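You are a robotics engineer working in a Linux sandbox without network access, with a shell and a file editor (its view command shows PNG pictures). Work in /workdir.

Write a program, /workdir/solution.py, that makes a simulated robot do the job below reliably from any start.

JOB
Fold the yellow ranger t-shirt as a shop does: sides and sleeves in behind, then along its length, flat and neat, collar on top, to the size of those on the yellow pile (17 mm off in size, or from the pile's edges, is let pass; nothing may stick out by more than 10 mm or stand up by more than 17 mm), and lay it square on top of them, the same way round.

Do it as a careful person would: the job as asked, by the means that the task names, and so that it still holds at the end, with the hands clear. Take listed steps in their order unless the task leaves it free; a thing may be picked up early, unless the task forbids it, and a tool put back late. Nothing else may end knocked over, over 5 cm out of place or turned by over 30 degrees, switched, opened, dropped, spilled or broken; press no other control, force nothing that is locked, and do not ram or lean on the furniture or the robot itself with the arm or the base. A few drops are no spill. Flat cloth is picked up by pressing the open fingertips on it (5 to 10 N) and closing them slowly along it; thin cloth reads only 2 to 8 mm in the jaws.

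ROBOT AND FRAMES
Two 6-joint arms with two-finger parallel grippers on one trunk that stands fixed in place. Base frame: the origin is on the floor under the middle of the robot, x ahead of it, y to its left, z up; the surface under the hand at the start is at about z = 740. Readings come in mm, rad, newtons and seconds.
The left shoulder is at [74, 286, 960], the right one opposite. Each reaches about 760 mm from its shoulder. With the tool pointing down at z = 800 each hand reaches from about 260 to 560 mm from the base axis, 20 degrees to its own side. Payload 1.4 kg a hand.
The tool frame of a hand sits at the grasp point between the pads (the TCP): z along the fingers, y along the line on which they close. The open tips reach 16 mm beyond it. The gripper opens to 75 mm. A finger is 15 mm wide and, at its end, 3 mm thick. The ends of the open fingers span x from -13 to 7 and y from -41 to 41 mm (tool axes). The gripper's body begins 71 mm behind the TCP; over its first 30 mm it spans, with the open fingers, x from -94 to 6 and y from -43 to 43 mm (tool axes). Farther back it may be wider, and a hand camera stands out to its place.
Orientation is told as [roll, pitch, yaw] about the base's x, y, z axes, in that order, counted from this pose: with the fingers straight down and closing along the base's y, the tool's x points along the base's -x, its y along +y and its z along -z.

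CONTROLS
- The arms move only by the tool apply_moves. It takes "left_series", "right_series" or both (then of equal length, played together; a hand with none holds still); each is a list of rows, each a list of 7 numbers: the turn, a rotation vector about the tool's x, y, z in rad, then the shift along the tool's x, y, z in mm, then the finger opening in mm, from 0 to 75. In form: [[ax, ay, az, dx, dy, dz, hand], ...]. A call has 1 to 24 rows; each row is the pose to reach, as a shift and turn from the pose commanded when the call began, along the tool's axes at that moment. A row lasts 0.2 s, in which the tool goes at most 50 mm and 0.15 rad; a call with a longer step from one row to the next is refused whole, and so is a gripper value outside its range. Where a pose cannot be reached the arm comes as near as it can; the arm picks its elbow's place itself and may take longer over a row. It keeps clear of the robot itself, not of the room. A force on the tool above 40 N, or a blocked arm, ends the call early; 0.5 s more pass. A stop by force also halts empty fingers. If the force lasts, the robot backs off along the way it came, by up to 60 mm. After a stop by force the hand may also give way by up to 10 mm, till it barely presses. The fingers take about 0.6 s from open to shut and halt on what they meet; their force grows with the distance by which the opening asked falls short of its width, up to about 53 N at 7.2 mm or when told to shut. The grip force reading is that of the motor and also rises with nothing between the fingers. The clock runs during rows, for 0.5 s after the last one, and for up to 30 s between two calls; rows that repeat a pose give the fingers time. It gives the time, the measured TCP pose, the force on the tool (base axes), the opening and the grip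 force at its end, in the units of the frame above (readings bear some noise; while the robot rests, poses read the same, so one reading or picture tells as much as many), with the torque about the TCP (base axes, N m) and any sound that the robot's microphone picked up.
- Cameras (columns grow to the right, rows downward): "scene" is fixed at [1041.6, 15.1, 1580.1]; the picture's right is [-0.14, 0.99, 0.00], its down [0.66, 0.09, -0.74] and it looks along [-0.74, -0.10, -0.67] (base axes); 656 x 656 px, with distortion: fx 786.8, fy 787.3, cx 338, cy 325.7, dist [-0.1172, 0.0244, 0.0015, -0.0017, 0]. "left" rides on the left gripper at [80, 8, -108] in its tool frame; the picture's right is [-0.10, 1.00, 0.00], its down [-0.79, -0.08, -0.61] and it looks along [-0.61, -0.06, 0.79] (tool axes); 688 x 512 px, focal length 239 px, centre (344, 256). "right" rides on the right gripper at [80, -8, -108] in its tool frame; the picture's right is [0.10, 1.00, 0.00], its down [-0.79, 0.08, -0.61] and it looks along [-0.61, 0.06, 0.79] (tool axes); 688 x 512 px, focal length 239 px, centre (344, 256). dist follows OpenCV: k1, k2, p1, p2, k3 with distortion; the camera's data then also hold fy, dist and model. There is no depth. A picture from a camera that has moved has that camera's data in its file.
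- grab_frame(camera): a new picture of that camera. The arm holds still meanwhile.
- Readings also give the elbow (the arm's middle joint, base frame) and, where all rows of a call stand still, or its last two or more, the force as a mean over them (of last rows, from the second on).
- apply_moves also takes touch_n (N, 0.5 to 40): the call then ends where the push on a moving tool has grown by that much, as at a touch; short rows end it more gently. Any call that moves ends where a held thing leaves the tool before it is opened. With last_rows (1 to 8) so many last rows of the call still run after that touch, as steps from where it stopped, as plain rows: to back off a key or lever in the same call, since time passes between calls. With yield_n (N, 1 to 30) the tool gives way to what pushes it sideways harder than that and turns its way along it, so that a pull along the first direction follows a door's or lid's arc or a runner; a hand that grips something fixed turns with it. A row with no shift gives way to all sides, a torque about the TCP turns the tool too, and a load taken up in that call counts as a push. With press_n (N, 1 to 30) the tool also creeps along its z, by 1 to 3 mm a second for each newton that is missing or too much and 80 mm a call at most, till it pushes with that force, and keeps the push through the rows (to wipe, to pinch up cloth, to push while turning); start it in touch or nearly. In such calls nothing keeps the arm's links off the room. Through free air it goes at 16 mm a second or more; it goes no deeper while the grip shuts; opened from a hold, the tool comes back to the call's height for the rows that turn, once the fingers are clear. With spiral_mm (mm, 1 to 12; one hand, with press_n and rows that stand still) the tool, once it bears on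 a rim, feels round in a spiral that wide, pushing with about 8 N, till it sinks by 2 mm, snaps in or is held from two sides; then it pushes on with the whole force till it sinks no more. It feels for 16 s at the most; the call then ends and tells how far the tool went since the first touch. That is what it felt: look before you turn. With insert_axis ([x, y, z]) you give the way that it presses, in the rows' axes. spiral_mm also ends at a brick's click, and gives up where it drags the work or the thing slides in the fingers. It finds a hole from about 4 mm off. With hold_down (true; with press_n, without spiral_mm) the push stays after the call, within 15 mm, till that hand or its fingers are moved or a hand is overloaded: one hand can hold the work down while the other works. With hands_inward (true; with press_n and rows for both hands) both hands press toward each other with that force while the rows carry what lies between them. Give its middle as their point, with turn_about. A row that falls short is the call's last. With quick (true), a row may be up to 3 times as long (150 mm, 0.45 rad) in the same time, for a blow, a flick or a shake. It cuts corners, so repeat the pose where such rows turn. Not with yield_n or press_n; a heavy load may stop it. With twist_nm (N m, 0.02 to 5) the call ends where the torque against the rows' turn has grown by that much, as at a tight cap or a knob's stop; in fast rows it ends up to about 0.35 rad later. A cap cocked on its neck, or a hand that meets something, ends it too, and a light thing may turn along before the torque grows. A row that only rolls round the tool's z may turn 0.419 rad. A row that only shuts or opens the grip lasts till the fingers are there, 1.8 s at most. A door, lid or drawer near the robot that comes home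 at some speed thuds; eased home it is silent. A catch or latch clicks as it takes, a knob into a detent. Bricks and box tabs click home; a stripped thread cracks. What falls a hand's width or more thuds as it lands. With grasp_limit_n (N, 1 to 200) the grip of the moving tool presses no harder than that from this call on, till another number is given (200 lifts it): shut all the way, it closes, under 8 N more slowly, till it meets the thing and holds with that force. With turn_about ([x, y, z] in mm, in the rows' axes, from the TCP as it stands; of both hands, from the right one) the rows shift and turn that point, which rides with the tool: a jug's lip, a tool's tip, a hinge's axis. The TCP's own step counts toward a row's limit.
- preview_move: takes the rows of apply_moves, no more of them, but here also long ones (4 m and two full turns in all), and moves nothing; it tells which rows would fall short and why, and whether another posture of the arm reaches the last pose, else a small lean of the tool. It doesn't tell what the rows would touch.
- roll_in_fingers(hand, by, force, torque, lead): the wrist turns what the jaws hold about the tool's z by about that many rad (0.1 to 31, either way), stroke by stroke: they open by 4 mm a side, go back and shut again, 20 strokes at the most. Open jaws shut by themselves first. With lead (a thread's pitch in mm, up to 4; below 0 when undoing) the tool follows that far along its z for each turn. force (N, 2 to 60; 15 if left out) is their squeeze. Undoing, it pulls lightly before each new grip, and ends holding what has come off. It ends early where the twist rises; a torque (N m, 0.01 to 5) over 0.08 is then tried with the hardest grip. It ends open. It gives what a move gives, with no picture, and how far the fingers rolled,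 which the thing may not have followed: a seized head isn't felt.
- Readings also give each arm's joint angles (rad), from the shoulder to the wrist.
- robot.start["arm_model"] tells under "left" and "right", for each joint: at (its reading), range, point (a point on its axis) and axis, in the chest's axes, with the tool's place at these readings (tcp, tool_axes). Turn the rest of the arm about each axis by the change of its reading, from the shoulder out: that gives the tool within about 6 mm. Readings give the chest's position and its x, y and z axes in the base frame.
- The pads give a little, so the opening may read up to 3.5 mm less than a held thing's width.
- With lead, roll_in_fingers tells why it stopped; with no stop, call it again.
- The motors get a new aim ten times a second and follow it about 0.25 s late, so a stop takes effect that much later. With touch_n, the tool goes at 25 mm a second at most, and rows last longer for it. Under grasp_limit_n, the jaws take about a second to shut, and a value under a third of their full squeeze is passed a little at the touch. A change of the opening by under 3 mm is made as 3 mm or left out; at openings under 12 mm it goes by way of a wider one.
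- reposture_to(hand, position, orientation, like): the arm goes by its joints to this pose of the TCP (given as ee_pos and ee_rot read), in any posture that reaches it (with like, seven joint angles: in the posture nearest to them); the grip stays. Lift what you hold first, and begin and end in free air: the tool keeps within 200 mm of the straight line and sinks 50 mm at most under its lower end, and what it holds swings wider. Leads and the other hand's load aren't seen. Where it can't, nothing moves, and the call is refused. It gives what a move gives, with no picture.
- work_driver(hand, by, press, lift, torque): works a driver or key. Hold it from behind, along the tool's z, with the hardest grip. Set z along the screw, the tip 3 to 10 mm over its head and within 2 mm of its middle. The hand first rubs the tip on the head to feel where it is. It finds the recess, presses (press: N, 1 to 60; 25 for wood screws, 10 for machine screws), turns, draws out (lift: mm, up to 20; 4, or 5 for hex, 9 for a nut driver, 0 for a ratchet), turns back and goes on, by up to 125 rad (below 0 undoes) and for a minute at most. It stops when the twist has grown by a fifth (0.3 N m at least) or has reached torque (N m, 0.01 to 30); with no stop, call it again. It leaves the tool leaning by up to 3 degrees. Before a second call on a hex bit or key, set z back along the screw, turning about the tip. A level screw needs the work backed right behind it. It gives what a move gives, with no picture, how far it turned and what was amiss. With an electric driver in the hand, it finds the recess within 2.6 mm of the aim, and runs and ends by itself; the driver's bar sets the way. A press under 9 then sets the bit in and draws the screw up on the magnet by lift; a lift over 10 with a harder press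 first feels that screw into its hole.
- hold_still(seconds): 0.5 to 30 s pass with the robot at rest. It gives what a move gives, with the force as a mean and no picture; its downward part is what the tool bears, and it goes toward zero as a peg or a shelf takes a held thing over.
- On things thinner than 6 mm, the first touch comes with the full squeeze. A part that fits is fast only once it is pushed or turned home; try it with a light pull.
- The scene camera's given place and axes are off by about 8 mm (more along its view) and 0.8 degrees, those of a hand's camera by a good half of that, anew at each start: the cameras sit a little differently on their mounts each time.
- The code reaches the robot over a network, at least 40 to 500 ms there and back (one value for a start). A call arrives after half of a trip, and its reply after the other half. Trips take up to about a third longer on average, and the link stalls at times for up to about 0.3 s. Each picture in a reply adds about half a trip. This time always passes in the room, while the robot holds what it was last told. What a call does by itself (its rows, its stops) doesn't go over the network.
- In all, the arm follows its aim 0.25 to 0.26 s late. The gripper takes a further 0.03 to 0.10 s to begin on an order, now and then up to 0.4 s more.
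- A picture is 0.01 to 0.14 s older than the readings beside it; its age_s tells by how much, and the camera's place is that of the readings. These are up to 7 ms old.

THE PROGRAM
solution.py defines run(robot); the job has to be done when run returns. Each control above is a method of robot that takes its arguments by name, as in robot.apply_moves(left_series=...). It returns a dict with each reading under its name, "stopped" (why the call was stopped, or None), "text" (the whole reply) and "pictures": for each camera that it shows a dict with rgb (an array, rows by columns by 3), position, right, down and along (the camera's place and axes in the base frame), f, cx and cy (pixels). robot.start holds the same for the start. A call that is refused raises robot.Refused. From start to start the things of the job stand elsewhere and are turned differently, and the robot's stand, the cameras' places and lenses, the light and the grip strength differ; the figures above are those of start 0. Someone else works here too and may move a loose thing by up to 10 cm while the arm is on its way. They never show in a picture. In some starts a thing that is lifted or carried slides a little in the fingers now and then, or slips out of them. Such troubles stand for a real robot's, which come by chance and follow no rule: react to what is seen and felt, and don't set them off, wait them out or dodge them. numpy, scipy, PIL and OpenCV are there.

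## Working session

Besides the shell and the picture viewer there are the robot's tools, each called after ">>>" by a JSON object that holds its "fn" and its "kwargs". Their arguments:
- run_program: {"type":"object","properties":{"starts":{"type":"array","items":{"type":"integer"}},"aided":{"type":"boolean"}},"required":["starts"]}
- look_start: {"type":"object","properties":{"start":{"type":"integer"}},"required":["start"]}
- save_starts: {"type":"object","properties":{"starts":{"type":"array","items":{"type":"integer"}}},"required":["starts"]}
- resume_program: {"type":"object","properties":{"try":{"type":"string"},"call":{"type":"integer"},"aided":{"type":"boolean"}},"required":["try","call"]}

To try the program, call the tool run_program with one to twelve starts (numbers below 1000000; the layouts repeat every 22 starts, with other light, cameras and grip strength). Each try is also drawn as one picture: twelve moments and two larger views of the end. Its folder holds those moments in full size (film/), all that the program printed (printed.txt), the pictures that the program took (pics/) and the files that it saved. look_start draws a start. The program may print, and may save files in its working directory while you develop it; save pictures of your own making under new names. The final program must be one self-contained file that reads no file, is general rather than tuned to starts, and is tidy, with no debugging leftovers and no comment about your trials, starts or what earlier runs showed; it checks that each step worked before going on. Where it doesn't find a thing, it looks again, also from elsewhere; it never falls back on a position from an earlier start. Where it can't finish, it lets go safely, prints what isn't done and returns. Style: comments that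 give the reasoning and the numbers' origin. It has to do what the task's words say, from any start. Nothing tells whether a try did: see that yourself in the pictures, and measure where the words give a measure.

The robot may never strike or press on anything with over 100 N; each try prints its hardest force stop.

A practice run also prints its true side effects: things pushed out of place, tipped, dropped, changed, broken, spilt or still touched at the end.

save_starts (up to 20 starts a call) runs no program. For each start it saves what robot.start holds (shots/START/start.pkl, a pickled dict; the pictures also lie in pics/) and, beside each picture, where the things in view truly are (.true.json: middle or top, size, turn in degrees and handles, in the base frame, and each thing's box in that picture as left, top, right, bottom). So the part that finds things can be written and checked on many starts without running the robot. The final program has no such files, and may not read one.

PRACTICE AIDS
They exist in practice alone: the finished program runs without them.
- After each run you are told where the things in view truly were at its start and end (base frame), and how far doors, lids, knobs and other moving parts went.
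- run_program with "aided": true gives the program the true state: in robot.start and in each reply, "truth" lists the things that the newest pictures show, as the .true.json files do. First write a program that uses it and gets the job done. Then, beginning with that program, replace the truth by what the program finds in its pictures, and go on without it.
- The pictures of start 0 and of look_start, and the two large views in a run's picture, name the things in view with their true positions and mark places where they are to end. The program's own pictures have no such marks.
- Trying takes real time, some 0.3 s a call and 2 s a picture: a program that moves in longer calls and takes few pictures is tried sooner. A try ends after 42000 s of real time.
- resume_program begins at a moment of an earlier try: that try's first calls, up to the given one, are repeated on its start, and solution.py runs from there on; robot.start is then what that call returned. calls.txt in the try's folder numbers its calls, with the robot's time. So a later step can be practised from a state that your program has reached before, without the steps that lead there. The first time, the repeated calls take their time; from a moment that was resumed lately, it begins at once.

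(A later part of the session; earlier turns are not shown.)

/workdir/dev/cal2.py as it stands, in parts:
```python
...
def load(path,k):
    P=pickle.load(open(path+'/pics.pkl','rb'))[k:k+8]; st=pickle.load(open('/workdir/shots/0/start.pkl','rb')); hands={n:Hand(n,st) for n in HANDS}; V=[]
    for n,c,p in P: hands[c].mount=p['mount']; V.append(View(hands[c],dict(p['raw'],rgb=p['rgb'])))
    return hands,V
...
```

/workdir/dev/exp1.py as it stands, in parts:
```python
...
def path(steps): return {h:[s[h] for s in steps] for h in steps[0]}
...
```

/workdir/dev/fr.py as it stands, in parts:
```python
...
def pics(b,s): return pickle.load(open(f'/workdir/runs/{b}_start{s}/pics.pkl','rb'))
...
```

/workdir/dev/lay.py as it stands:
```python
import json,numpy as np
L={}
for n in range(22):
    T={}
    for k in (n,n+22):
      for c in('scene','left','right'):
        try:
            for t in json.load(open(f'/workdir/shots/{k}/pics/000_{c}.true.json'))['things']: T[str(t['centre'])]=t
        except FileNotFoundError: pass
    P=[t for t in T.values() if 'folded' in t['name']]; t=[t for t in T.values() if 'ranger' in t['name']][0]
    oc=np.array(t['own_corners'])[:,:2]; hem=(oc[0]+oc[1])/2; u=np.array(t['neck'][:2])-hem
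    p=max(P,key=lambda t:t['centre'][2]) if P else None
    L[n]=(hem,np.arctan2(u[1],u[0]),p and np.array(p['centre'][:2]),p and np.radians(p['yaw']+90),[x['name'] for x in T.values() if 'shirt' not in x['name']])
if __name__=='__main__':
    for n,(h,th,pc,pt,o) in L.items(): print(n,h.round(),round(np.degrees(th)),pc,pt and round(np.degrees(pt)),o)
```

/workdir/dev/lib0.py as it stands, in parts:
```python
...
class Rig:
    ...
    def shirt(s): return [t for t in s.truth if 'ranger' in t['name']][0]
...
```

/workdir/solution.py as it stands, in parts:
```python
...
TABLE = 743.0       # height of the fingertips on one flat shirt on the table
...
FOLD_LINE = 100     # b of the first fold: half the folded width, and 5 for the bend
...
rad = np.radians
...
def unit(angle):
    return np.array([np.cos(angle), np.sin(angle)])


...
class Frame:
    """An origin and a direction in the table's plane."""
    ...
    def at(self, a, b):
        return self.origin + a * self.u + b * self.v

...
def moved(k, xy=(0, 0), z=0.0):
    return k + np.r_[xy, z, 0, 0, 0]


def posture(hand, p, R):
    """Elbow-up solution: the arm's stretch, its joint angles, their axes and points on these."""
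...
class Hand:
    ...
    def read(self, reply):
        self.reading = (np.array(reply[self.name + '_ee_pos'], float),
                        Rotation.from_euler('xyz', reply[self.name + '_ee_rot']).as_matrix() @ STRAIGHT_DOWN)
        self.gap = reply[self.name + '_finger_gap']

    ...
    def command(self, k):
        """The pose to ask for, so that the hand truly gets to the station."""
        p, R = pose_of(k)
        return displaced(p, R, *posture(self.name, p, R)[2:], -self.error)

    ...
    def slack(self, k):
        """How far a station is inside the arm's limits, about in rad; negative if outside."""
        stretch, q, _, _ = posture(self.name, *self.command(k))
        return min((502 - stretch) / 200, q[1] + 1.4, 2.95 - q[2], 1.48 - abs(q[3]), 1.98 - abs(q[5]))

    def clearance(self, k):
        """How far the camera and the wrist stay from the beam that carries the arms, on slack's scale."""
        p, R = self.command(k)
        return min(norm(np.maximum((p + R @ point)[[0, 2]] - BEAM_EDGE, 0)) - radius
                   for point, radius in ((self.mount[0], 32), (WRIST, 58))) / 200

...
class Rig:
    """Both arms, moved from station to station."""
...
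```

```bash
cd /workdir; cat src/b_vision.py; cat dev/sum.sh; cat dev/last.py dev/pp.py dev/e.py
```

```text
# -------------------------------------------------------------------- vision

def colour_masks(rgb):
    """The smoothed picture, and where it shows cloth and bare table.

    Yellow cloth and its green print lack blue, which tells them from the grey
    table in any light; orange wood lacks green as well."""
    image = cv2.GaussianBlur(rgb.astype(np.float32), (0, 0), 0.8) + 2
    r, g, b = np.moveaxis(image, 2, 0)
    cloth = (b < 0.62 * g) & (g > 0.66 * r) & (g > 30)
    cloth = cv2.morphologyEx(cloth.astype(np.uint8), cv2.MORPH_OPEN, np.ones((3, 3), np.uint8)) > 0
    bare = (b > 0.7 * g) & (g > 0.75 * np.median(g[cloth] if cloth.any() else g))
    return image, cloth, bare


def cloth_edges(image, cloth):
    """Sub-pixel points where cloth borders on bare table, and their outward normals."""
    contours, _ = cv2.findContours(cloth.astype(np.uint8), cv2.RETR_EXTERNAL, cv2.CHAIN_APPROX_NONE)
    steps = np.arange(-4, 4.1, 0.5)
    points, normals = [np.zeros((0, 2))], [np.zeros((0, 2))]
    for contour in contours:
        if cv2.contourArea(contour) < 300:
            continue
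        line = ndimage.gaussian_filter1d(contour[:, 0].astype(float), 2, axis=0, mode='wrap')
        along = np.roll(line, -2, 0) - np.roll(line, 2, 0)
        out = along[:, ::-1] * [-1, 1] / (norm(along)[:, None] + 1e-9)
        probe = line[:, None] + steps[:, None] * out[:, None]
        g, b = (ndimage.map_coordinates(image[..., c], [probe[..., 1], probe[..., 0]], order=1, mode='nearest')
                for c in (1, 2))
        yellow = g - b
        inner, outer = yellow[:, :3].mean(1), yellow[:, -3:].mean(1)
        # Outside must lie table, not the picture's border or a dark finger.
        good = (((probe > 1) & (probe < np.array(cloth.shape[::-1]) - 2)).all((1, 2))
                & (g[:, -1] > 0.62 * g[:, 0]) & (b[:, -1] > 0.66 * g[:, -1]) & (inner - outer > 12))
        share = np.clip((yellow - outer[:, None]) / (inner - outer + 1e-6)[:, None], 0, 1)
        points.append((line + (share.sum(1) * 0.5 - 3.8)[:, None] * out)[good])
        normals.append(out[good])
    return np.vstack(points), np.vstack(normals)


class View:
    """One picture of a hand camera, with what is needed to lay it onto a level plane."""

    def __init__(self, hand, picture):
        self.hand = hand
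        self.focal, self.centre = picture['f'], np.array([picture['cx'], picture['cy']])
        place, axes = camera_pose(picture)
        R = axes @ hand.mount[1].T
        self.tool = (place - R @ hand.mount[0], R)
        self.joints = posture(hand.name, *self.tool)[2:]
        self.image, self.cloth, self.bare = colour_masks(picture['rgb'])
        self.edge, self.outward = cloth_edges(self.image, self.cloth)

    def camera(self, error=None):
        """Place, axes and focal length of the camera, put right by the hand's errors."""
        e = self.hand.error if error is None else error
        p, R = displaced(*self.tool, *self.joints, e)
        return (p + R @ (self.hand.mount[0] + e[6:9]), R @ self.hand.mount[1] @ turn(e[9:12]),
                self.focal * (1 + e[12]))

    def on_plane(self, pixels, z, error=None):
        place, axes, focal = self.camera(error)
        rays = np.c_[(pixels - self.centre) / focal, np.ones(len(pixels))] @ axes.T
        return place[:2] + rays[:, :2] * ((z - place[2]) / np.minimum(rays[:, 2], -1e-3))[:, None]

    def pixels(self, xy, z):
        place, axes, focal = self.camera()
        q = (np.concatenate([xy, np.full_like(xy[..., :1], z)], -1) - place) @ axes
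        return q[..., :2] / np.maximum(q[..., 2:], 1) * focal + self.centre

    def sample(self, layer, xy, z):
        at = self.pixels(xy, z).astype(np.float32)
        return cv2.remap(layer.astype(np.float32), at[..., 0], at[..., 1], cv2.INTER_LINEAR)

    def outline(self, z):
        """The cloth's edge on the plane z: points, outward normals and a pixel's size in mm."""
        points = self.on_plane(self.edge, z)
        along = self.on_plane(self.edge + self.outward[:, ::-1] * [-1, 1], z) - points
        out = self.on_plane(self.edge + self.outward, z) - points
        normals = along[:, ::-1] * [-1, 1] / (norm(along)[:, None] + 1e-9)
        size = (normals * out).sum(1)
        return points, normals * np.sign(size)[:, None], np.abs(size)

    def edge_beyond(self, xy, outward, z, reach=30):
        """How far the cloth's edge lies from a point in the direction outward, or None."""
        points, normals, _ = self.outline(z)
        ahead, aside = Frame(xy, bearing(outward)).local(points).T
        near = (abs(ahead) < reach) & (abs(aside) < 7) & (normals @ outward > 0.3)
        return float(np.median(ahead[near])) if near.sum() >= 4 else None

    def cloth_beyond(self, xy, outward, z, reach=40):
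        """Like edge_beyond, from the colour alone: coarser, but it also sees into the hand's shadow."""
        line = xy + np.arange(-reach, reach)[:, None] * outward
        return float(self.sample(self.cloth, line[None], z).sum()) - reach

    def print_middle(self, xy, z):
        """The middle of the green print within a folded shirt's reach of a point, or None."""
        grid = xy + 2.0 * np.stack(np.mgrid[-70:71, -70:71], -1)
        green = self.sample(self.cloth & (self.image[..., 1] > 1.1 * self.image[..., 0]), grid, z) > 0.5
        return grid[green].mean(0) if green.sum() > 150 else None

    def fingertips(self):
        """Pixels of the two wide-open fingertips, or None."""
        light = self.image[..., :2].max(2)
        tips = []
        for x, y in np.round(self.tip_pixels(NO_ERROR)).astype(int):
            patch = light[y - 22:y + 40, x - 25:x + 26]
            dark, bright = np.percentile(patch, [8, 70])
            labels, count = ndimage.label(patch < dark + 0.35 * (bright - dark))
            if bright < 1.4 * dark or not labels[-1].any():
                return None
            rows, columns = np.nonzero(labels == np.bincount(labels[-1][labels[-1] > 0]).argmax())
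            if rows.min() == 0:
                return None
            tips.append([x - 25 + columns[rows <= rows.min() + 2].mean(), y - 22 + rows.min()])
        return np.array(tips)

    def tip_pixels(self, error):
        q = (OPEN_TIPS - self.hand.mount[0] - error[6:9]) @ (self.hand.mount[1] @ turn(error[9:12]))
        return q[:, :2] / q[:, 2:] * self.focal * (1 + error[12]) + self.centre


# The corners of the open fingertips that stand highest in the picture, in tool axes.
OPEN_TIPS = np.array([[3.0, -39.3, 16], [3.0, 39.3, 16]])

# Spread of a hand's errors: six joint offsets, the camera's shift and turn on its
# mount, its focal length, and a shift of the whole arm. They follow the stated
# tolerances: degrees in the wrist, millimetres and half a degree for the camera.
ERROR_SPREAD = np.r_[rad([0.8, 0.4, 0.5, 2.7, 1.5, 2.4]), 3, 3, 6, rad([0.3] * 3), 0.01, 2, 4, 2]
NO_ERROR = np.zeros(len(ERROR_SPREAD))


def camera_pose(picture):
    u, _, vt = np.linalg.svd(np.array([picture['right'], picture['down'], picture['along']]).T)
    return np.array(picture['position'], float), u @ vt


class Template:
    """An outline, clockwise seen from above, as dense points with outward normals."""

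    def __init__(self, corners):
        points, normals = [], []
        for a, b in zip(corners, np.roll(corners, -1, 0)):
            count = max(1, int(norm(b - a)))
            points.append(a + ((np.arange(count) + 0.5) / count)[:, None] * (b - a))
            normals.append(np.tile(perp(b - a) / norm(b - a), (count, 1)))
        self.corners, self.points, self.normals = corners, np.vstack(points), np.vstack(normals)
        # Normals count in the match, so that an edge is not taken for the one that faces it.
        self.tree = cKDTree(np.c_[self.points, 15 * self.normals])

    def match(self, frame, points, normals):
        """For edge points: the distance to the outline, and its nearest points and normals."""
        distance, index = self.tree.query(np.c_[frame.local(points), 15 * frame.local(normals + frame.origin)])
        return distance, self.points[index], self.normals[index]

    def fit(self, frame, points, normals, reach=(60, 40, 25, 15, 12, 12)):
        """Pull the frame onto the edge points; also gives the share of the outline that is seen there."""
        for limit in reach:
            distance, near, facing = self.match(frame, points, normals)
            use = distance < limit
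            if use.sum() < 30:
                return frame, 0.0
            q, n = frame.local(points[use]), facing[use]
            gap = ((q - near[use]) * n).sum(1)
            weight = 1 / np.sqrt(1 + (4 * gap / limit)**2)
            lever = (q[:, 0] * n[:, 1] - q[:, 1] * n[:, 0]) / 200
            A = np.c_[n, lever] * weight[:, None]
            da, db, swing = np.linalg.solve(A.T @ A + 0.3 * np.eye(3), A.T @ (gap * weight))
            frame = Frame(frame.at(da, db), frame.angle + swing / 200)
        return frame, float(np.mean(cKDTree(frame.local(points)).query(self.points)[0] < 8))

    def miss(self, frame, points, normals):
        """By how many mm the edge points near the outline miss it on average."""
        distance, near, facing = self.match(frame, points, normals)
        gaps = ((frame.local(points) - near) * facing).sum(1)[distance < 40]
        return float(np.mean(abs(gaps))) if len(gaps) > 30 else 40.0

    def search(self, views, z, ignore=()):
        """The frame in which the outline best covers cloth and is ringed by table; and a score, 1 at best."""
        cell, corner, size = 8.0, np.array([-200.0, -1100]), 93
        grid = corner + cell * np.stack(np.mgrid[:170, :250], -1)
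        evidence = np.zeros(grid.shape[:2], np.float32)
        for view in views:
            evidence += view.sample(view.cloth.astype(int) - view.bare, grid, z)
        evidence = np.clip(evidence, -1, 1)
        for polygon in ignore:
            cv2.fillPoly(evidence, [np.round((polygon - corner) / cell)[:, ::-1].astype(np.int32)], 0)
        middle, best = self.points.mean(0), (-1, None)
        for angle in rad(np.arange(-180, 180, 6)):
            inside = np.zeros((size, size), np.float32)
            polygon = Frame((size // 2, size // 2), angle).world((self.corners - middle) / cell)
            cv2.fillPoly(inside, [np.round(polygon[:, ::-1]).astype(np.int32)], 1)
            kernel = 2 * inside - cv2.dilate(inside, np.ones((9, 9), np.uint8))
            score = cv2.filter2D(evidence, -1, kernel, borderType=cv2.BORDER_CONSTANT) / np.abs(kernel).sum()
            i = np.unravel_index(score.argmax(), score.shape)
            if score[i] > best[0]:
                best = (score[i], Frame(Frame(grid[i], angle).at(*-middle), angle))
        return best[1], float(best[0])


def calibrate(views, shirt):
    """Fit the shirt's frame and both hands' errors to all pictures of the spread shirt.

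    The readings are off by degrees, which is centimetres on the table. The shirt is
    a flat target of known outline, and the fingertips show how each camera is mounted.
    Gives the frame, and by how many mm the worst view still misses the outline."""
    hands = list({view.hand.name: view.hand for view in views}.values())
    tips = [view.fingertips() for view in views]
    for limit in (70, 35, 18, 12):
        matches = []
        for view in views:
            points, normals, size = (x[::3] for x in view.outline(TABLE))
            distance, near, facing = SPREAD.match(shirt, points, normals)
            use = (distance < limit) & (size < 8)
            matches.append((view.edge[::3][use], near[use], facing[use], size[use]))

        def unpack(x):
            return Frame(x[:2], x[2] / 200), {h.name: e * ERROR_SPREAD for h, e in zip(hands, x[3:].reshape(len(hands), -1))}

        def residuals(x):
            frame, errors = unpack(x)
            parts = []
            for view, tip, (pixels, near, facing, size) in zip(views, tips, matches):
                error = errors[view.hand.name]
                gap = ((frame.local(view.on_plane(pixels, TABLE, error)) - near) * facing).sum(1) / (size + 0.7)
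                # Neighbouring edge points share their errors, hence the small weight.
                parts.append(0.4 * gap / (1 + (8 * gap / limit)**2)**0.25)
                if tip is not None:
                    parts.append(np.tanh((view.tip_pixels(error) - tip).ravel() / 15) * 7)
            return np.concatenate(parts + [x[3:]])

        x = np.r_[shirt.origin, shirt.angle * 200, np.concatenate([h.error / ERROR_SPREAD for h in hands])]
        shirt, errors = unpack(least_squares(residuals, x, max_nfev=6).x)
        for hand in hands:
            hand.recalibrate(errors[hand.name])
    return shirt, max(SPREAD.miss(shirt, *view.outline(TABLE)[:2]) for view in views)


class Oblong(Frame):
    """A roughly oblong outline. The frame sits in the middle of its rear edge."""

    def __init__(self, points, normals, angle):
        # Four times the normals' direction is the same on all four sides.
        angle += np.angle(np.exp(4j * (np.arctan2(normals[:, 1], normals[:, 0]) - angle)).sum()) / 4
        for _ in range(3):
            frame = Frame((0, 0), angle)
            q, n = frame.local(points), frame.local(normals)
            sides = [q[n @ facing > 0.8] for facing in ((-1, 0), (1, 0), (0, 1), (0, -1))]
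            if min(map(len, sides)) < 15:
                raise Failed('the cloth does not show four edges')
            slopes = [theilslopes(*side[::max(1, len(side) // 60)].T[::-1])[0] for side in sides[2:]]
            angle += np.mean(slopes)
        rear, front, left, right = (np.median(side[:, i // 2]) for i, side in enumerate(sides))
        super().__init__(frame.at(rear, (left + right) / 2), frame.angle)
        self.length, self.width = front - rear, left - right
        self.points, self.normals = self.local(points), n
        self.middle = Frame(self.at(self.length / 2, 0), self.angle)

    def side_at(self, a, side):
        """Where the left (side 1) or the right (side -1) edge runs at a."""
        near = (abs(self.points[:, 0] - a) < 30) & (side * self.normals[:, 1] > 0.7)
        return np.median(self.points[near, 1]) if near.sum() > 4 else side * self.width / 2

    def __repr__(self): return Frame.__repr__(self) + ' %.0f x %.0f' % (self.length, self.width)  #dev


SPREAD = Template(SHIRT)
ON_PILE = Template(np.array([(-1, 1), (1, 1), (1, -1), (-1, -1)]) * FOLDED / 2)


b=$1; for d in /workdir/runs/${b}_start*; do s=${d##*start}; echo -n "$s L$((s%22)): "; grep -h "packet (\|PINCH\|REL\|stopped\|Failed:\|Error\|TRUE [BH] \| side -\?1 \|held" $d/log.txt | grep -v "in row . (.*left the tool\|left the tool" | sed -E 's/^ *[0-9.]+ w *[0-9]+ //; s/^side (-?1).*/s\1/; s/TRUE (.) top ([0-9]+).*/\1\2/; s/PINCH (.).* op [0-9]+ gap /\1/; s/packet \(.* (.*)\)/pk \1/; s/.*(stopped).{11}.*: (.{14}).*/\1 \2/; s/REL/\n  REL/; s/\.([] ])/\1/g; s/  +/ /g; s/\[ /[/g' | awk '/REL/{n++; if(n==2)next} NF' | tr '\n' ';' ; echo; done
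import sys,glob,json,numpy as np,cv2
# last.py cols BATCH : the program's own picture of the pile after the pats, and the last film frame
cols=int(sys.argv[1]); ims=[]
for d in sorted(sum([glob.glob(f'/workdir/runs/{b}_start*') for b in sys.argv[2:]],[])):
    fs=sorted(glob.glob(d+'/pics/*_right.png')); f=fs[-1]; im=cv2.imread(f)
    g=im.astype(float)+2; m=((g[...,0]<0.62*g[...,1])&(g[...,1]>0.66*g[...,2])).astype(np.uint8); m=cv2.morphologyEx(m,cv2.MORPH_OPEN,np.ones((5,5)))
    n,l,st,c=cv2.connectedComponentsWithStats(m); i=1+np.argmax(st[1:,4]); x,y=c[i]
    M=np.array([[1.6,0,160-1.6*x],[0,1.6,160-1.6*y]]); o=cv2.warpAffine(im,M,(320,320),flags=cv2.INTER_CUBIC)
    cv2.putText(o,d.split('/')[-1],(3,12),0,0.45,(0,0,255),1); ims.append(o)
while len(ims)%cols: ims.append(ims[0]*0)
cv2.imwrite('/workdir/dev/m.png',np.vstack([np.hstack(ims[i:i+cols]) for i in range(0,len(ims),cols)]))
import sys,pickle; sys.path.insert(0,'/workdir/dev')
from ortho import *
# pp.py cols res B:start:idx,idx[:x0,x1,y0,y1] ... ; idx with r suffix = raw picture
cols,res=int(sys.argv[1]),float(sys.argv[2]); ims=[]
for a in sys.argv[3:]:
    a=a.split(':'); P=pickle.load(open(f'/workdir/runs/{a[0]}_start{a[1]}/pics.pkl','rb')); box=list(map(int,a[3].split(','))) if len(a)>3 else [150,750,-300,400]
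    W,H=int((box[3]-box[2])/res),int((box[1]-box[0])/res)
    for i in a[2].split(','):
        n,c,p=P[int(i.rstrip('r'))]
        im=cv2.resize(p['rgb'][...,::-1],(W,H)) if 'r' in i or c=='scene' else cv2.resize(ortho(p,746,box[:2],box[2:],res),(W,H))
        im=np.ascontiguousarray(im); cv2.putText(im,f'{a[1]} {i} {n} {c[0]}',(3,14),0,0.5,(0,0,255),1); ims.append(im)
W=max(i.shape[1] for i in ims); H=max(i.shape[0] for i in ims); ims=[cv2.copyMakeBorder(i,0,H-i.shape[0],0,W-i.shape[1],0) for i in ims]
while len(ims)%cols: ims.append(ims[0]*0)
cv2.imwrite('/workdir/dev/m.png',np.vstack([np.hstack(ims[i:i+cols]) for i in range(0,len(ims),cols)]))
import sys,glob,re; sys.path.insert(0,'/workdir/dev')
from fr import *
# e.py cols res name batch[:start] ... : last view of that name in the frame of the pile's true final pose
cols,res,name=int(sys.argv[1]),float(sys.argv[2]),sys.argv[3]; ims=[]; R=[]
for a in sys.argv[4:]: R+=[a.split(':')] if ':' in a else [(a,d.split('start')[1]) for d in sorted(glob.glob(f'/workdir/runs/{a}_start*'))]
for b,s in R:
    P=pics(b,s); T=open(f'/workdir/runs/{b}_start{s}/log.txt').read()
    for nm in name.split(','):
        try: p=get(P,nm)
        except IndexError: continue
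        if nm=='H': x,y,t=map(float,re.findall(r'packet \((-?\d+),(-?\d+) (\S+)\)',T)[-1]); th=np.radians(t); o=np.array([x,y])+110*np.array([np.cos(th),np.sin(th)]); z=755
        else: x,y,t=map(float,re.findall(r"TRUE "+nm+r" .*pile \('\[(-?\d+),(-?\d+),\d+\]', (\S+)\)",T)[-1]); o,th,z=(x,y),np.radians(t),816
        im=inframe(p,o,th,z,(-145,145),(-125,125),res,1000)
        cv2.rectangle(im,(int((125-94.5)/res),int((145-114.5)/res)),(int((125+94.5)/res),int((145+114.5)/res)),(255,0,0),1)
        cv2.putText(im,f'{b} {s} {nm}',(3,12),0,0.45,(0,0,255),1); ims.append(im)
save(ims,cols)
```

```bash
cd /workdir; cat > /tmp/fl.py <<'EOF'
import sys,pickle,os,numpy as np
sys.path.insert(0,'/workdir/dev'); from lay import L
os.makedirs('/tmp/x_start0',exist_ok=True); os.chdir('/tmp/x_start0')
M={}; exec(open('/workdir/solution.py').read(),M); globals().update(M)
st=pickle.load(open('/workdir/shots/0/start.pkl','rb'))
class R: start=st
rig=Rig(R)
n=int(sys.argv[1]); shirt=Frame(L[n][0],L[n][1]); print(shirt)
for side in (1,-1):
    ends = (((40, 50, 60, 70,80,90), 100), ((398, 388, 378, 365, 350, 335), 35))
    for hand,(places,mm) in zip((rig.right,rig.left)[::side],ends):
        o=[]
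        for a,tw,lean,tilt in product(places,rad([0,8,15,22,30]),rad(np.arange(-28,41,4)),[0]):
            yaw=shirt.angle+side*tw
            k=np.r_[shirt.at(a,side*FOLD_LINE),TABLE,yaw,lean*unit(yaw)]
            s,c=hand.slack(k),hand.clearance(moved(k,z=-25)); beyond=-min(0,s,c)
            o.append((abs(a-places[0])/mm+tw+2*lean**2+20*beyond,a,np.degrees(tw),np.degrees(lean),s,c,*k[:2],*posture(hand.name,*hand.command(k))[1]))
        print(side,hand.name)
        for t in (0,8,15,22,30):
            print('   ',np.round(min(x for x in o if abs(x[2]-t)<1),2).tolist())
EOF
python3 /tmp/fl.py 16; python3 /tmp/fl.py 0 | head -8;  python3 dev/lay.py
```

```text
(252,86 10.5)
1 right
    [1.07, 90.0, 0.0, 28.0, 0.02, -0.0, 321.78, 200.72, 1.16, 1.23, 0.79, 0.83, -0.4, 0.92]
    [0.91, 80.0, 8.0, 24.0, 0.04, -0.0, 311.95, 198.9, 1.15, 1.21, 0.82, 0.82, -0.3, 0.78]
    [0.81, 70.0, 15.0, 20.0, 0.02, 0.01, 302.12, 197.08, 1.14, 1.23, 0.78, 0.87, -0.22, 0.67]
    [0.85, 60.0, 22.0, 20.0, 0.07, -0.0, 292.28, 195.26, 1.15, 1.17, 0.89, 0.78, -0.19, 0.56]
    [0.78, 50.0, 30.0, 16.0, 0.03, 0.03, 282.45, 193.43, 1.15, 1.22, 0.79, 0.88, -0.12, 0.43]
1 left
    [0.26, 398.0, 0.0, 20.0, -0.0, 1.54, 624.63, 256.82, -0.09, 1.27, 0.71, 0.83, 0.09, -0.25]
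    [0.49, 398.0, 8.0, 24.0, 0.07, 1.53, 624.63, 256.82, -0.1, 1.17, 0.91, 0.68, 0.17, -0.39]
    [0.61, 398.0, 15.0, 24.0, 0.05, 1.56, 624.63, 256.82, -0.11, 1.19, 0.86, 0.72, 0.22, -0.51]
    [0.73, 398.0, 22.0, 24.0, 0.03, 1.59, 624.63, 256.82, -0.12, 1.22, 0.8, 0.79, 0.26, -0.64]
    [0.9, 398.0, 30.0, 24.0, -0.0, 1.64, 624.63, 256.82, -0.12, 1.27, 0.71, 0.88, 0.3, -0.78]
-1 left
    [0.0, 40.0, 0.0, 0.0, 0.52, 0.15, 309.04, -5.04, -0.8, 0.8, 1.62, 0.72, 0.0, -0.98]
    [0.14, 40.0, 8.0, 0.0, 0.5, 0.15, 309.04, -5.04, -0.8, 0.82, 1.59, 0.73, 0.0, -0.85]
    [0.26, 40.0, 15.0, 0.0, 0.48, 0.16, 309.04, -5.04, -0.81, 0.83, 1.57, 0.75, 0.0, -0.73]
    [0.38, 40.0, 22.0, 0.0, 0.46, 0.17, 309.04, -5.04, -0.82, 0.84, 1.55, 0.76, 0.0, -0.62]
    [0.52, 40.0, 30.0, 0.0, 0.44, 0.19, 309.04, -5.04, -0.83, 0.85, 1.53, 0.77, 0.0, -0.49]
-1 right
    [2.77, 335.0, 0.0, 40.0, 0.01, 1.32, 599.11, 48.69, 0.63, 1.31, 0.73, 0.45, -0.28, 0.35]
    [3.63, 335.0, 8.0, 40.0, -0.04, 1.31, 599.11, 48.69, 0.65, 1.39, 0.57, 0.58, -0.37, 0.49]
    [4.7, 335.0, 15.0, 40.0, -0.08, 1.3, 599.11, 48.69, 0.66, 1.55, 0.24, 0.8, -0.45, 0.61]
    [5.97, 335.0, 22.0, 40.0, -0.14, 1.31, 599.11, 48.69, 0.67, 1.54, 0.24, 0.87, -0.52, 0.74]
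    [7.63, 335.0, 30.0, 40.0, -0.22, 1.33, 599.11, 48.69, 0.69, 1.54, 0.24, 0.95, -0.58, 0.9]
(200,-104 4.8)
1 right
    [0.24, 40.0, 0.0, -20.0, 0.46, 0.03, 231.58, -1.03, 0.84, 0.91, 1.54, 0.95, 0.24, 0.73]
    [0.38, 40.0, 8.0, -20.0, 0.4, 0.03, 231.58, -1.03, 0.87, 0.95, 1.47, 1.01, 0.21, 0.62]
    [0.49, 40.0, 15.0, -16.0, 0.43, -0.0, 231.58, -1.03, 0.91, 0.91, 1.5, 0.96, 0.15, 0.55]
    [0.54, 40.0, 22.0, -16.0, 0.39, 0.01, 231.58, -1.03, 0.93, 0.93, 1.46, 1.0, 0.12, 0.45]
    [0.68, 40.0, 30.0, -16.0, 0.37, 0.03, 231.58, -1.03, 0.96, 0.95, 1.42, 1.03, 0.1, 0.34]
1 left
0 [ 200. -104.] 5 [ 354. -588.] -30 []
1 [268. -91.] 12 [ 363. -487.] 29 []
2 [182. -16.] -6 [ 347. -488.] -25 []
3 [212.  91.] -8 [ 442. -307.] 18 []
4 [190. -96.] 1 [ 298. -412.] -2 []
5 [224.  20.] -12 [ 331. -508.] 15 []
6 [175.  -6.] 2 [ 380. -442.] -23 []
7 [ 295. -111.] 15 [ 412. -484.] -12 []
8 [262.  22.] 7 [ 352. -470.] 5 []
9 [267.  45.] -17 None None []
10 [312. -70.] -10 [ 392. -473.] -15 []
11 [289.  31.] 16 [ 376. -345.] -11 []
12 [198. 123.] -3 [ 441. -367.] -5 []
13 [269. -32.] 11 [ 450. -385.] -1 []
14 [310.  50.] 11 [ 400. -286.] 6 []
15 [ 186. -146.] 3 [ 389. -618.] 19 []
16 [252.  86.] 10 [ 401. -419.] -6 []
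17 [222.  24.] -4 [ 420. -480.] 13 []
18 [220. -58.] 16 [ 343. -402.] 11 []
19 [310. -32.] -5 [ 500. -491.] -32 []
20 [ 283. -216.] 26 [ 494. -552.] -13 []
21 [183.  62.] 3 [ 362. -335.] -9 []
```

```bash
cd /workdir; python3 - <<'EOF'
import pickle
for r in('057_start6814','045_start5714'):
    P=pickle.load(open(f'runs/{r}/pics.pkl','rb')); print([(i,n,c[0]) for i,(n,c,p) in enumerate(P)])
EOF
sed -n '/ side 1/,/after S/p' runs/057_start6814/log.txt | cut -c1-200
```

```text
[(0, 'find_shirt', 'l'), (1, 'find_shirt', 'r'), (2, 'find_shirt', 'r'), (3, 'find_shirt', 'r'), (4, 'find_shirt', 'r'), (5, 'find_shirt', 'l'), (6, 'find_shirt', 'l'), (7, 'find_shirt', 'l'), (8, 'find_pile', 'r'), (9, 'approach_shirt', 'r'), (10, 'hangS', 's'), (11, 'S', 'r'), (12, 'fold_second_side', 'r'), (13, 'fold_second_side', 'l'), (14, 'B', 'r'), (15, 'R', 'r'), (16, 'shoulder', 'l'), (17, 'shoulder', 'r'), (18, 'find_hem', 'l'), (19, 'halfH', 'r'), (20, 'measure', 'l'), (21, 'H0', 'r'), (22, 'measure', 'l'), (23, 'H', 'r'), (24, 'find_pile', 'r'), (25, 'find_pile', 'r'), (26, 'grip_side', 'r'), (27, 'grip_side', 'l'), (28, 'hang', 's'), (29, 'one', 'r'), (30, 'one2', 'r'), (31, 'pat', 'r'), (32, 'pat2', 'r'), (33, 'find_pile', 'r'), (34, 'find_pile', 'r')]
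[(0, 'find_shirt', 'l'), (1, 'find_shirt', 'r'), (2, 'find_shirt', 'r'), (3, 'find_shirt', 'r'), (4, 'find_shirt', 'r'), (5, 'find_shirt', 'l'), (6, 'find_shirt', 'l'), (7, 'find_shirt', 'l'), (8, 'find_pile', 'r'), (9, 'approach_shirt', 'r'), (10, 'hangS', 's'), (11, 'S', 'r'), (12, 'lay_again', 'r'), (13, 'lay_again', 'l'), (14, 'hangS', 's'), (15, 'S', 'r'), (16, 'fold_second_side', 'r'), (17, 'fold_second_side', 'l'), (18, 'B', 'r'), (19, 'R', 'r'), (20, 'fold_in_half', 'l'), (21, 'fold_in_half', 'r'), (22, 'fold_in_half', 'l'), (23, 'halfH', 'r'), (24, 'measure', 'l'), (25, 'H', 'r'), (26, 'find_pile', 'r'), (27, 'find_pile', 'r'), (28, 'grip_side', 'r'), (29, 'grip_side', 'l'), (30, 'hang', 's'), (31, 'one', 'r'), (32, 'one2', 'r'), (33, 'pat', 'r'), (34, 'pat2', 'r'), (35, 'find_pile', 'r'), (36, 'find_pile', 'r')]
 21.2 w  35 side 1 [(array([ 60., 100.]), array([40., 12., 10.])), (array([398., 100.]), array([10., 24.,  4.]))]
 23.9 w  37 approach_shirt/jump | r 292,197,809 e -5,2,6 F -4,-12,-1 g 75.0  
 23.9 w  38 THERE 421 0.9287410926365796
 25.2 w  39 pinch_up/pinch | r 295,198,762 e -2,3,7 F 3,7,1 g 46.1  
 26.0 w  42 pinch_up/pinch | r 297,198,751 e -2,5,9 F 1,3,1 g 46.1  
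 27.2 w  65 pinch_up/pinch | r 297,197,743 e -2,4,1 F 0,2,4 g 46.1  
 35.0 w 305 pinch_up/pinch | r 299,202,742 e 0,9,0 F 0,1,10 g 2.8  
 36.6 w 345 pinch_up/pinch | r 299,200,757 e -6,2,-21 F -4,-11,2 g 2.0  
 36.6 w 345 PINCH right op 46 gap 2.0
 42.4 w 458 turn_over/pinch_up | r 299,197,748 e -3,2,-13 F 1,3,1 g 46.3  
 43.5 w 482 pinch_up/pinch | r 296,196,745 e -2,1,-10 F 2,6,2 g 49.4  
 44.3 w 498 pinch_up/pinch | r 297,196,744 e -1,2,-7 F 2,7,4 g 49.4  
 45.6 w 521 pinch_up/pinch | r 297,196,744 e -1,2,-7 F 4,11,5 g 49.4  
 53.4 w 699 pinch_up/pinch | r 299,200,742 e 0,5,-9 F 0,-1,12 g 3.5  
 54.5 w 726 pinch_up/pinch | r 301,197,749 e -3,-2,-38 F -4,-8,1 g 3.4  
 54.5 w 726 PINCH right op 49 gap 3.4
 56.3 w 772 insist/turn_over | r 301,202,750 e 2,7,-8 F 3,6,0 g 3.4  
 57.8 w 808 turn_over/jump | l 628,253,807 e -2,-2,4 F -1,1,-1 g 75.0  
 58.9 w 832 pinch_up/pinch | l 634,252,767 e 4,-3,12 F 7,-1,1 g 46.1  
 59.8 w 851 pinch_up/pinch | l 630,254,751 e 4,-3,10 F 1,0,2 g 46.1  
 61.0 w 880 pinch_up/pinch | l 631,254,747 e 4,-3,6 F 10,-2,4 g 46.1  
 69.2 w1094 pinch_up/pinch | l 639,253,746 e 12,-4,5 F -3,0,12 g 4.3  
 70.2 w1121 pinch_up/pinch | l 632,255,748 e -6,-4,-29 F -14,2,1 g 4.2  
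 70.2 w1121 PINCH left op 46 gap 4.2
 75.3 w1229 lay_face_down/carry | r 174,-98,1094 e 0,2,-14 F 2,2,3 g 3.4 | l 233,240,1098 e 0,1,-10 F 1,-2,2 g 4.1  
 75.3 w1229 held 3.4 4.1
 75.3 w1232 TRUE hangS top 1113.0 c [204,69,988] own [[164,-141,1051],[182,-159,859],[274,174,783],[208,185,952]] neck [232,259,1026] hd -11.2 sides [45,416,38,423] cor [[184,-159],[259,251],[233,279]
 80.1 w1320 turn_over/lay_face_down | r 539,-163,743 e 1,1,-3 F -9,-3,2 g 3.4 | l 596,170,750 e -2,-5,4 F 2,-1,2 g 4.1  
 81.2 w1351 lay_face_down/release | l 613,167,752 e 1,-5,4 F -4,1,6 g 28.1 | r 551,-158,740 e -1,1,-6 F -8,-3,1 g 28.3  
 82.7 w1382 lay_face_down/release | l 616,168,810 e -2,-3,-18 F 4,-1,-1 g 28.1 | r 552,-164,798 e -6,-3,-28 F -5,-1,-2 g 28.3  
 82.7 w1382 STATE see_it_flat
 84.4 w1383 park/jump | l 305,433,1008 e 5,3,-2 F 6,0,3 g 28.1  
 86.0 w1384 measure_turned/jump | r 351,-47,1041 e 8,-1,-3 F 5,2,5 g 28.3  
 87.5 w1385 see_it_flat/measure_turned | r 349,-47,1039 e 6,-1,-5 F 4,3,3 g 74.8  
 87.5 w1387 TRUE S top 764.0 c [465,23,745] own [[495,-204,757],[314,-183,742],[284,170,741],[442,149,748]] neck [541,204,742] hd -1.0 sides [260,412,314,351] cor [[562,-206],[597,205],[284,170],[303,
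 87.5 w1387 after S (465,-214 78.9) seen 0.5034324942791762 first [73. 75.] tip [334. 254.] OUT 9
```

```bash
cd /workdir; python3 dev/pp.py 3 1.3 057:6814:11,14,23:200,700,-280,300 045:5714:11,18,25:200,700,-280,300 057:6778:11,14,23:200,700,-280,300
```

```text
(no output)
```

View /workdir/dev/m.png

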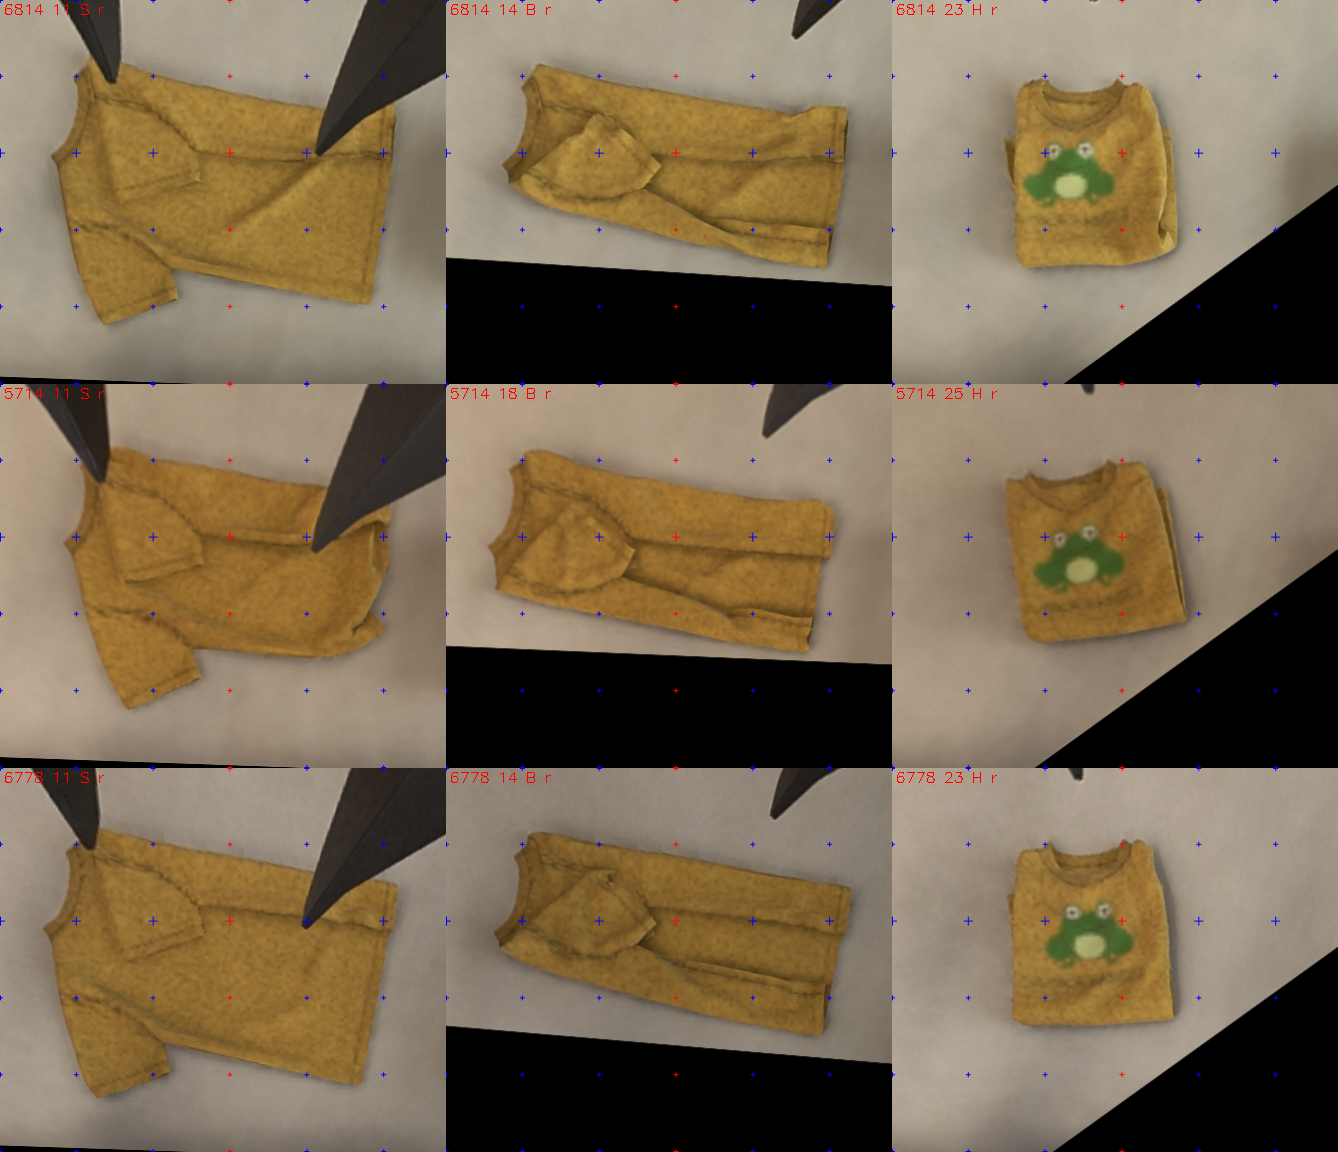

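```bash
cd /workdir; cat > /tmp/c3.py <<'EOF'
import glob,re,numpy as np
R=[]
for d in sorted(glob.glob('/workdir/runs/04[567]_start*')+glob.glob('/workdir/runs/05[67]_start*')):
    try: T=open(d+'/log.txt').read()
    except: continue
    c=re.findall(r'first \[ *(\d+)\. +(\d+)\.\] .* OUT (\d+)',T); s=re.findall(r' strip \(.*\) (\d+) x (\d+) (\[.*\])',T)
    if not c or not s: continue
    c=np.array(c[-1],float); f=np.clip(189-c[:2]-[5,2],80,110); w=[[a-b for a,b in eval(x[2])] for x in s[:2]]
    R.append((c[0],c[1],*f,*w[0],*(w[1] if len(w)>1 else [np.nan]*3),int(d[-4:])%22,int(d[-13:-10]),int(d[-4:])))
R=np.array(sorted(R)); np.set_printoptions(linewidth=200,suppress=True,threshold=99999); print(R.round())
for i,j in((0,4),(1,6),(0,7),(1,9)):
    m=np.isfinite(R[:,j]); print(i,j,np.polyfit(R[m,i]-88,R[m,j],1),np.std(R[m,j]))
EOF
python3 /tmp/c3.py
```

```text
[[  71.   80.  110.  107.  197.  186.  190.  191.  181.  188.   16.   45. 5714.]
 [  73.   75.  110.  110.  210.  184.  174.  206.  181.  176.   16.   57. 6814.]
 [  75.   82.  109.  105.  187.  183.  174.  189.  182.  174.    0.   56. 6490.]
 [  81.   76.  103.  110.  193.  184.  169.  194.  184.  169.   20.   56. 6400.]
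 [  82.   78.  102.  109.  185.  185.  166.   nan   nan   nan   20.   47. 6026.]
 [  82.   83.  102.  104.  180.  178.  166.  183.  178.  167.   20.   56. 6312.]
 [  83.   84.  101.  103.  180.  179.  166.  181.  178.  169.   20.   57. 6862.]
 [  83.   85.  101.  102.  190.  181.  169.   nan   nan   nan   15.   47. 6021.]
 [  84.   85.  100.  102.  182.  184.  167.  182.  181.  165.   15.   46. 5933.]
 [  84.   86.  100.  101.  179.  175.  172.  180.  172.  171.    0.   46. 5742.]
 [  85.   88.   99.   99.  184.  181.  181.  172.  176.  181.   15.   56. 6461.]
 [  86.   85.   98.  102.  196.  188.  180.   nan   nan   nan   13.   47. 6019.]
 [  86.   87.   98.  100.  191.  185.  178.  186.  180.  175.    4.   45. 5702.]
 [  87.   81.   97.  106.  199.  187.  173.   nan   nan   nan    8.   47. 6058.]
 [  87.   89.   97.   98.  194.  186.  180.  192.  184.  179.   13.   56. 6371.]
 [  87.   90.   97.   97.  188.  181.  173.  184.  183.  181.   20.   46. 5982.]
 [  88.   83.   96.  104.  189.  186.  176.  187.  182.  177.    8.   45. 5728.]
 [  88.   83.   96.  104.  194.  186.  174.  193.  184.  174.   13.   45. 5733.]
 [  89.   78.   95.  109.  185.  185.  177.  181.  184.  177.    9.   56. 6587.]
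 [  89.   84.   95.  103.  185.  183.  173.   nan   nan   nan   14.   47. 6064.]
 [  89.   85.   95.  102.  191.  187.  177.  193.  187.  176.   14.   57. 6746.]
 [  89.   86.   95.  101.  183.  185.  171.  184.  180.  172.    1.   46. 5765.]
 [  89.   86.   95.  101.  190.  187.  182.  188.  187.  181.    6.   45. 5682.]
 [  89.   88.   95.   99.  186.  184.  170.   nan   nan   nan    1.   47. 6029.]
 [  89.   88.   95.   99.  187.  187.  177.   nan   nan   nan   13.   47. 6063.]
 [  90.   88.   94.   99.  195.  185.  172.  194.  182.  172.    1.   56. 6513.]
 [  91.   83.   93.  104.  186.  185.  183.  179.  184.  182.    3.   57. 6603.]
 [  91.   86.   93.  101.  190.  189.  181.   nan   nan   nan   11.   47. 6061.]
 [  92.   84.   92.  103.  188.  191.  180.  187.  188.  177.   13.   46. 5887.]
 [  92.   85.   92.  102.  194.  193.  181.  197.  189.  181.   18.   45. 5738.]
 [  92.   86.   92.  101.  196.  194.  178.  195.  188.  177.    2.   45. 5678.]
 [  92.   87.   92.  100.  195.  187.  175.  194.  187.  177.   18.   56. 6574.]
 [  92.   89.   92.   98.  186.  187.  173.  187.  183.  170.    7.   56. 6145.]
 [  92.   90.   92.   97.  188.  184.  174.   nan   nan   nan   18.   47. 6046.]
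 [  92.   90.   92.   97.  198.  189.  173.   nan   nan   nan    2.   47. 6030.]
 [  93.   83.   91.  104.  177.  183.  179.  176.  192.  179.   19.   46. 5959.]
 [  93.   87.   91.  100.  184.  186.  176.  181.  183.  179.    6.   57. 6628.]
 [  93.   87.   91.  100.  196.  190.  172.  196.  187.  174.    2.   57. 6778.]
 [  93.   89.   91.   98.  186.  187.  176.  185.  186.  176.   11.   45. 5687.]
 [  93.   89.   91.   98.  189.  186.  174.  189.  183.  174.    7.   56. 6343.]
 [  93.   91.   91.   96.  185.  187.  182.  184.  183.  180.   11.   56. 6479.]
 [  94.   77.   90.  110.  187.  188.  184.  184.  187.  183.   17.   45. 5737.]
 [  94.   83.   90.  104.  187.  191.  182.  187.  192.  183.   12.   46. 5864.]
 [  94.   84.   90.  103.  189.  189.  179.  185.  182.  174.   21.   46. 6005.]
 [  94.   84.   90.  103.  196.  195.  179.  193.  190.  180.    2.   46. 5788.]
 [  94.   85.   90.  102.  182.  186.  178.  184.  184.  178.    0.   57. 6820.]
 [  94.   86.   90.  101.  186.  186.  177.  182.  180.  178.   17.   57. 6683.]
 [  94.   91.   90.   96.  186.  184.  167.  187.  182.  168.    7.   46. 5837.]
 [  95.   83.   89.  104.  175.  182.  181.  176.  183.  180.    3.   45. 5679.]
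 [  95.   84.   89.  103.  185.  183.  179.  182.  185.  178.    5.   46. 5813.]
 [  95.   89.   89.   98.  192.  182.  180.  182.  180.  179.    9.   45. 5707.]
 [  95.   90.   89.   97.  184.  186.  172.  186.  183.  173.   14.   46. 5910.]
 [  95.   92.   89.   95.  180.  186.  183.   nan   nan   nan   13.   47. 6041.]
 [  96.   92.   88.   95.  188.  184.  168.   nan   nan   nan    7.   47. 6013.]
 [  98.   77.   86.  110.  183.  184.  167.  177.  183.  174.   10.   57. 6654.]
 [  98.   80.   86.  107.  189.  191.  177.  185.  183.  178.   21.   57. 6775.]
 [  98.   82.   86.  105.  183.  184.  180.  177.  177.  178.   10.   45. 5708.]
 [ 103.   88.   81.   99.  174.  177.  179.  175.  178.  180.   19.   56. 6289.]]
0 4 [ -0.3844354  188.73572981] 6.3653154972326655
1 6 [ -0.00930403 175.76615385] 5.254747018713438
0 7 [ -0.39773684 186.74310296] 6.69791040405277
1 9 [ -0.10337494 176.05196486] 4.632016467970112
```

```bash
cd /workdir; for d in runs/04[56]_start* runs/05[67]_start*; do s=${d##*start}; x=$(grep -h "SIDE" $d/log.txt 2>/dev/null| awk '{printf "%s%s ", $(NF-1), $NF}'); [ -n "$x" ] && echo "${d##*/} L$((s%22)) $x $(grep -h ' AT ' $d/log.txt | cut -c13-)"; done
```

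```text
045_start5678 L2 r5.6 l6.4  AT [-1. -5.] [-3. -0.] 22 12
045_start5679 L3 r6.4 l6.4  AT [-3. -3.] [-3.  1.] 18 11
045_start5682 L6 r6.7 l5.9  AT [-2. -5.] [-3. -1.] 22 13
045_start5687 L11 r6.5 l7.0  AT [-0. -6.] [-1. -0.] 25 13
045_start5702 L4 r6.2 l6.6  AT [-2. -4.] [-2.  1.] 17 13
045_start5707 L9 r6.7 l6.7  AT [-1. -4.] [-2. -1.] 20 15
045_start5708 L10 r7.0 l6.5  AT [-3. -5.] [-1. -1.] 19 13
045_start5714 L16 r7.1 l6.5  AT [-1. -6.] [-2. -0.] 21 11
045_start5728 L8 r6.5 l6.5  AT [-3. -6.] [-3.  0.] 26 14
045_start5733 L13 r4.9 r4.2 r4.2 r1.5  
045_start5737 L17 r6.6 l5.5  AT [-3. -3.] [-4.  2.] 18 14
045_start5738 L18 r7.8 l6.4  AT [-3. -5.] [-4. -0.] 22 14
046_start5742 L0 r5.2 l5.0  AT [-2. -5.] [-1. -0.] 19 11
046_start5765 L1 r6.8 l6.1  AT [-1. -5.] [-3.  1.] 21 14
046_start5788 L2 r7.0 l6.8  AT [-2. -5.] [-3.  0.] 20 13
046_start5813 L5 r6.5 l6.5  AT [-2. -4.] [-4. -0.] 20 12
046_start5837 L7 r6.6 l3.6 l4.8 l5.2  AT [-3. -3.] [ 0. -1.] 19 13
046_start5864 L12 r6.5 l7.0  AT [-2. -4.] [-2.  1.] 19 12
046_start5887 L13 r6.4 l6.2  AT [-1. -4.] [-2. -1.] 19 14
046_start5910 L14 r6.6 l5.7  AT [-3. -5.] [-2. -1.] 20 13
046_start5933 L15 r6.6 l6.8  AT [-3. -5.] [-3. -0.] 20 14
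046_start5959 L19 r5.1 l7.0  AT [-2. -2.] [-2. -0.] 17 14
046_start5982 L20 r5.5 l6.0  AT [-3. -3.] [-1. -1.] 18 12
046_start6005 L21 r6.5 l6.8  AT [-1. -6.] [-2.  0.] 25 11
057_start6603 L3 r6.6 l6.3  AT [-3. -5.] [-3.  1.] 20 12
057_start6628 L6 r6.4 l4.6 l5.3  AT [-4. -3.] [-3.  0.] 18 13
057_start6654 L10 r6.8 l6.8  AT [-3. -5.] [-3.  0.] 20 15
057_start6683 L17 r7.4 l7.2  AT [-3. -4.] [-3.  0.] 20 14
057_start6775 L21 r6.7 l6.2 r4.3 r6.0 l6.7  AT [-6. -9.] [-1.  1.] 27 13
057_start6778 L2 r6.5 l6.5  AT [-1. -5.] [-2.  1.] 21 14
057_start6814 L16 r7.8 l6.7  AT [-1. -5.] [-1. -0.] 22 11
057_start6820 L0 r6.8 l5.2  AT [-3. -5.] [-4.  1.] 21 16
057_start6862 L20 r4.5 r4.3 r2.2 r4.3  
```

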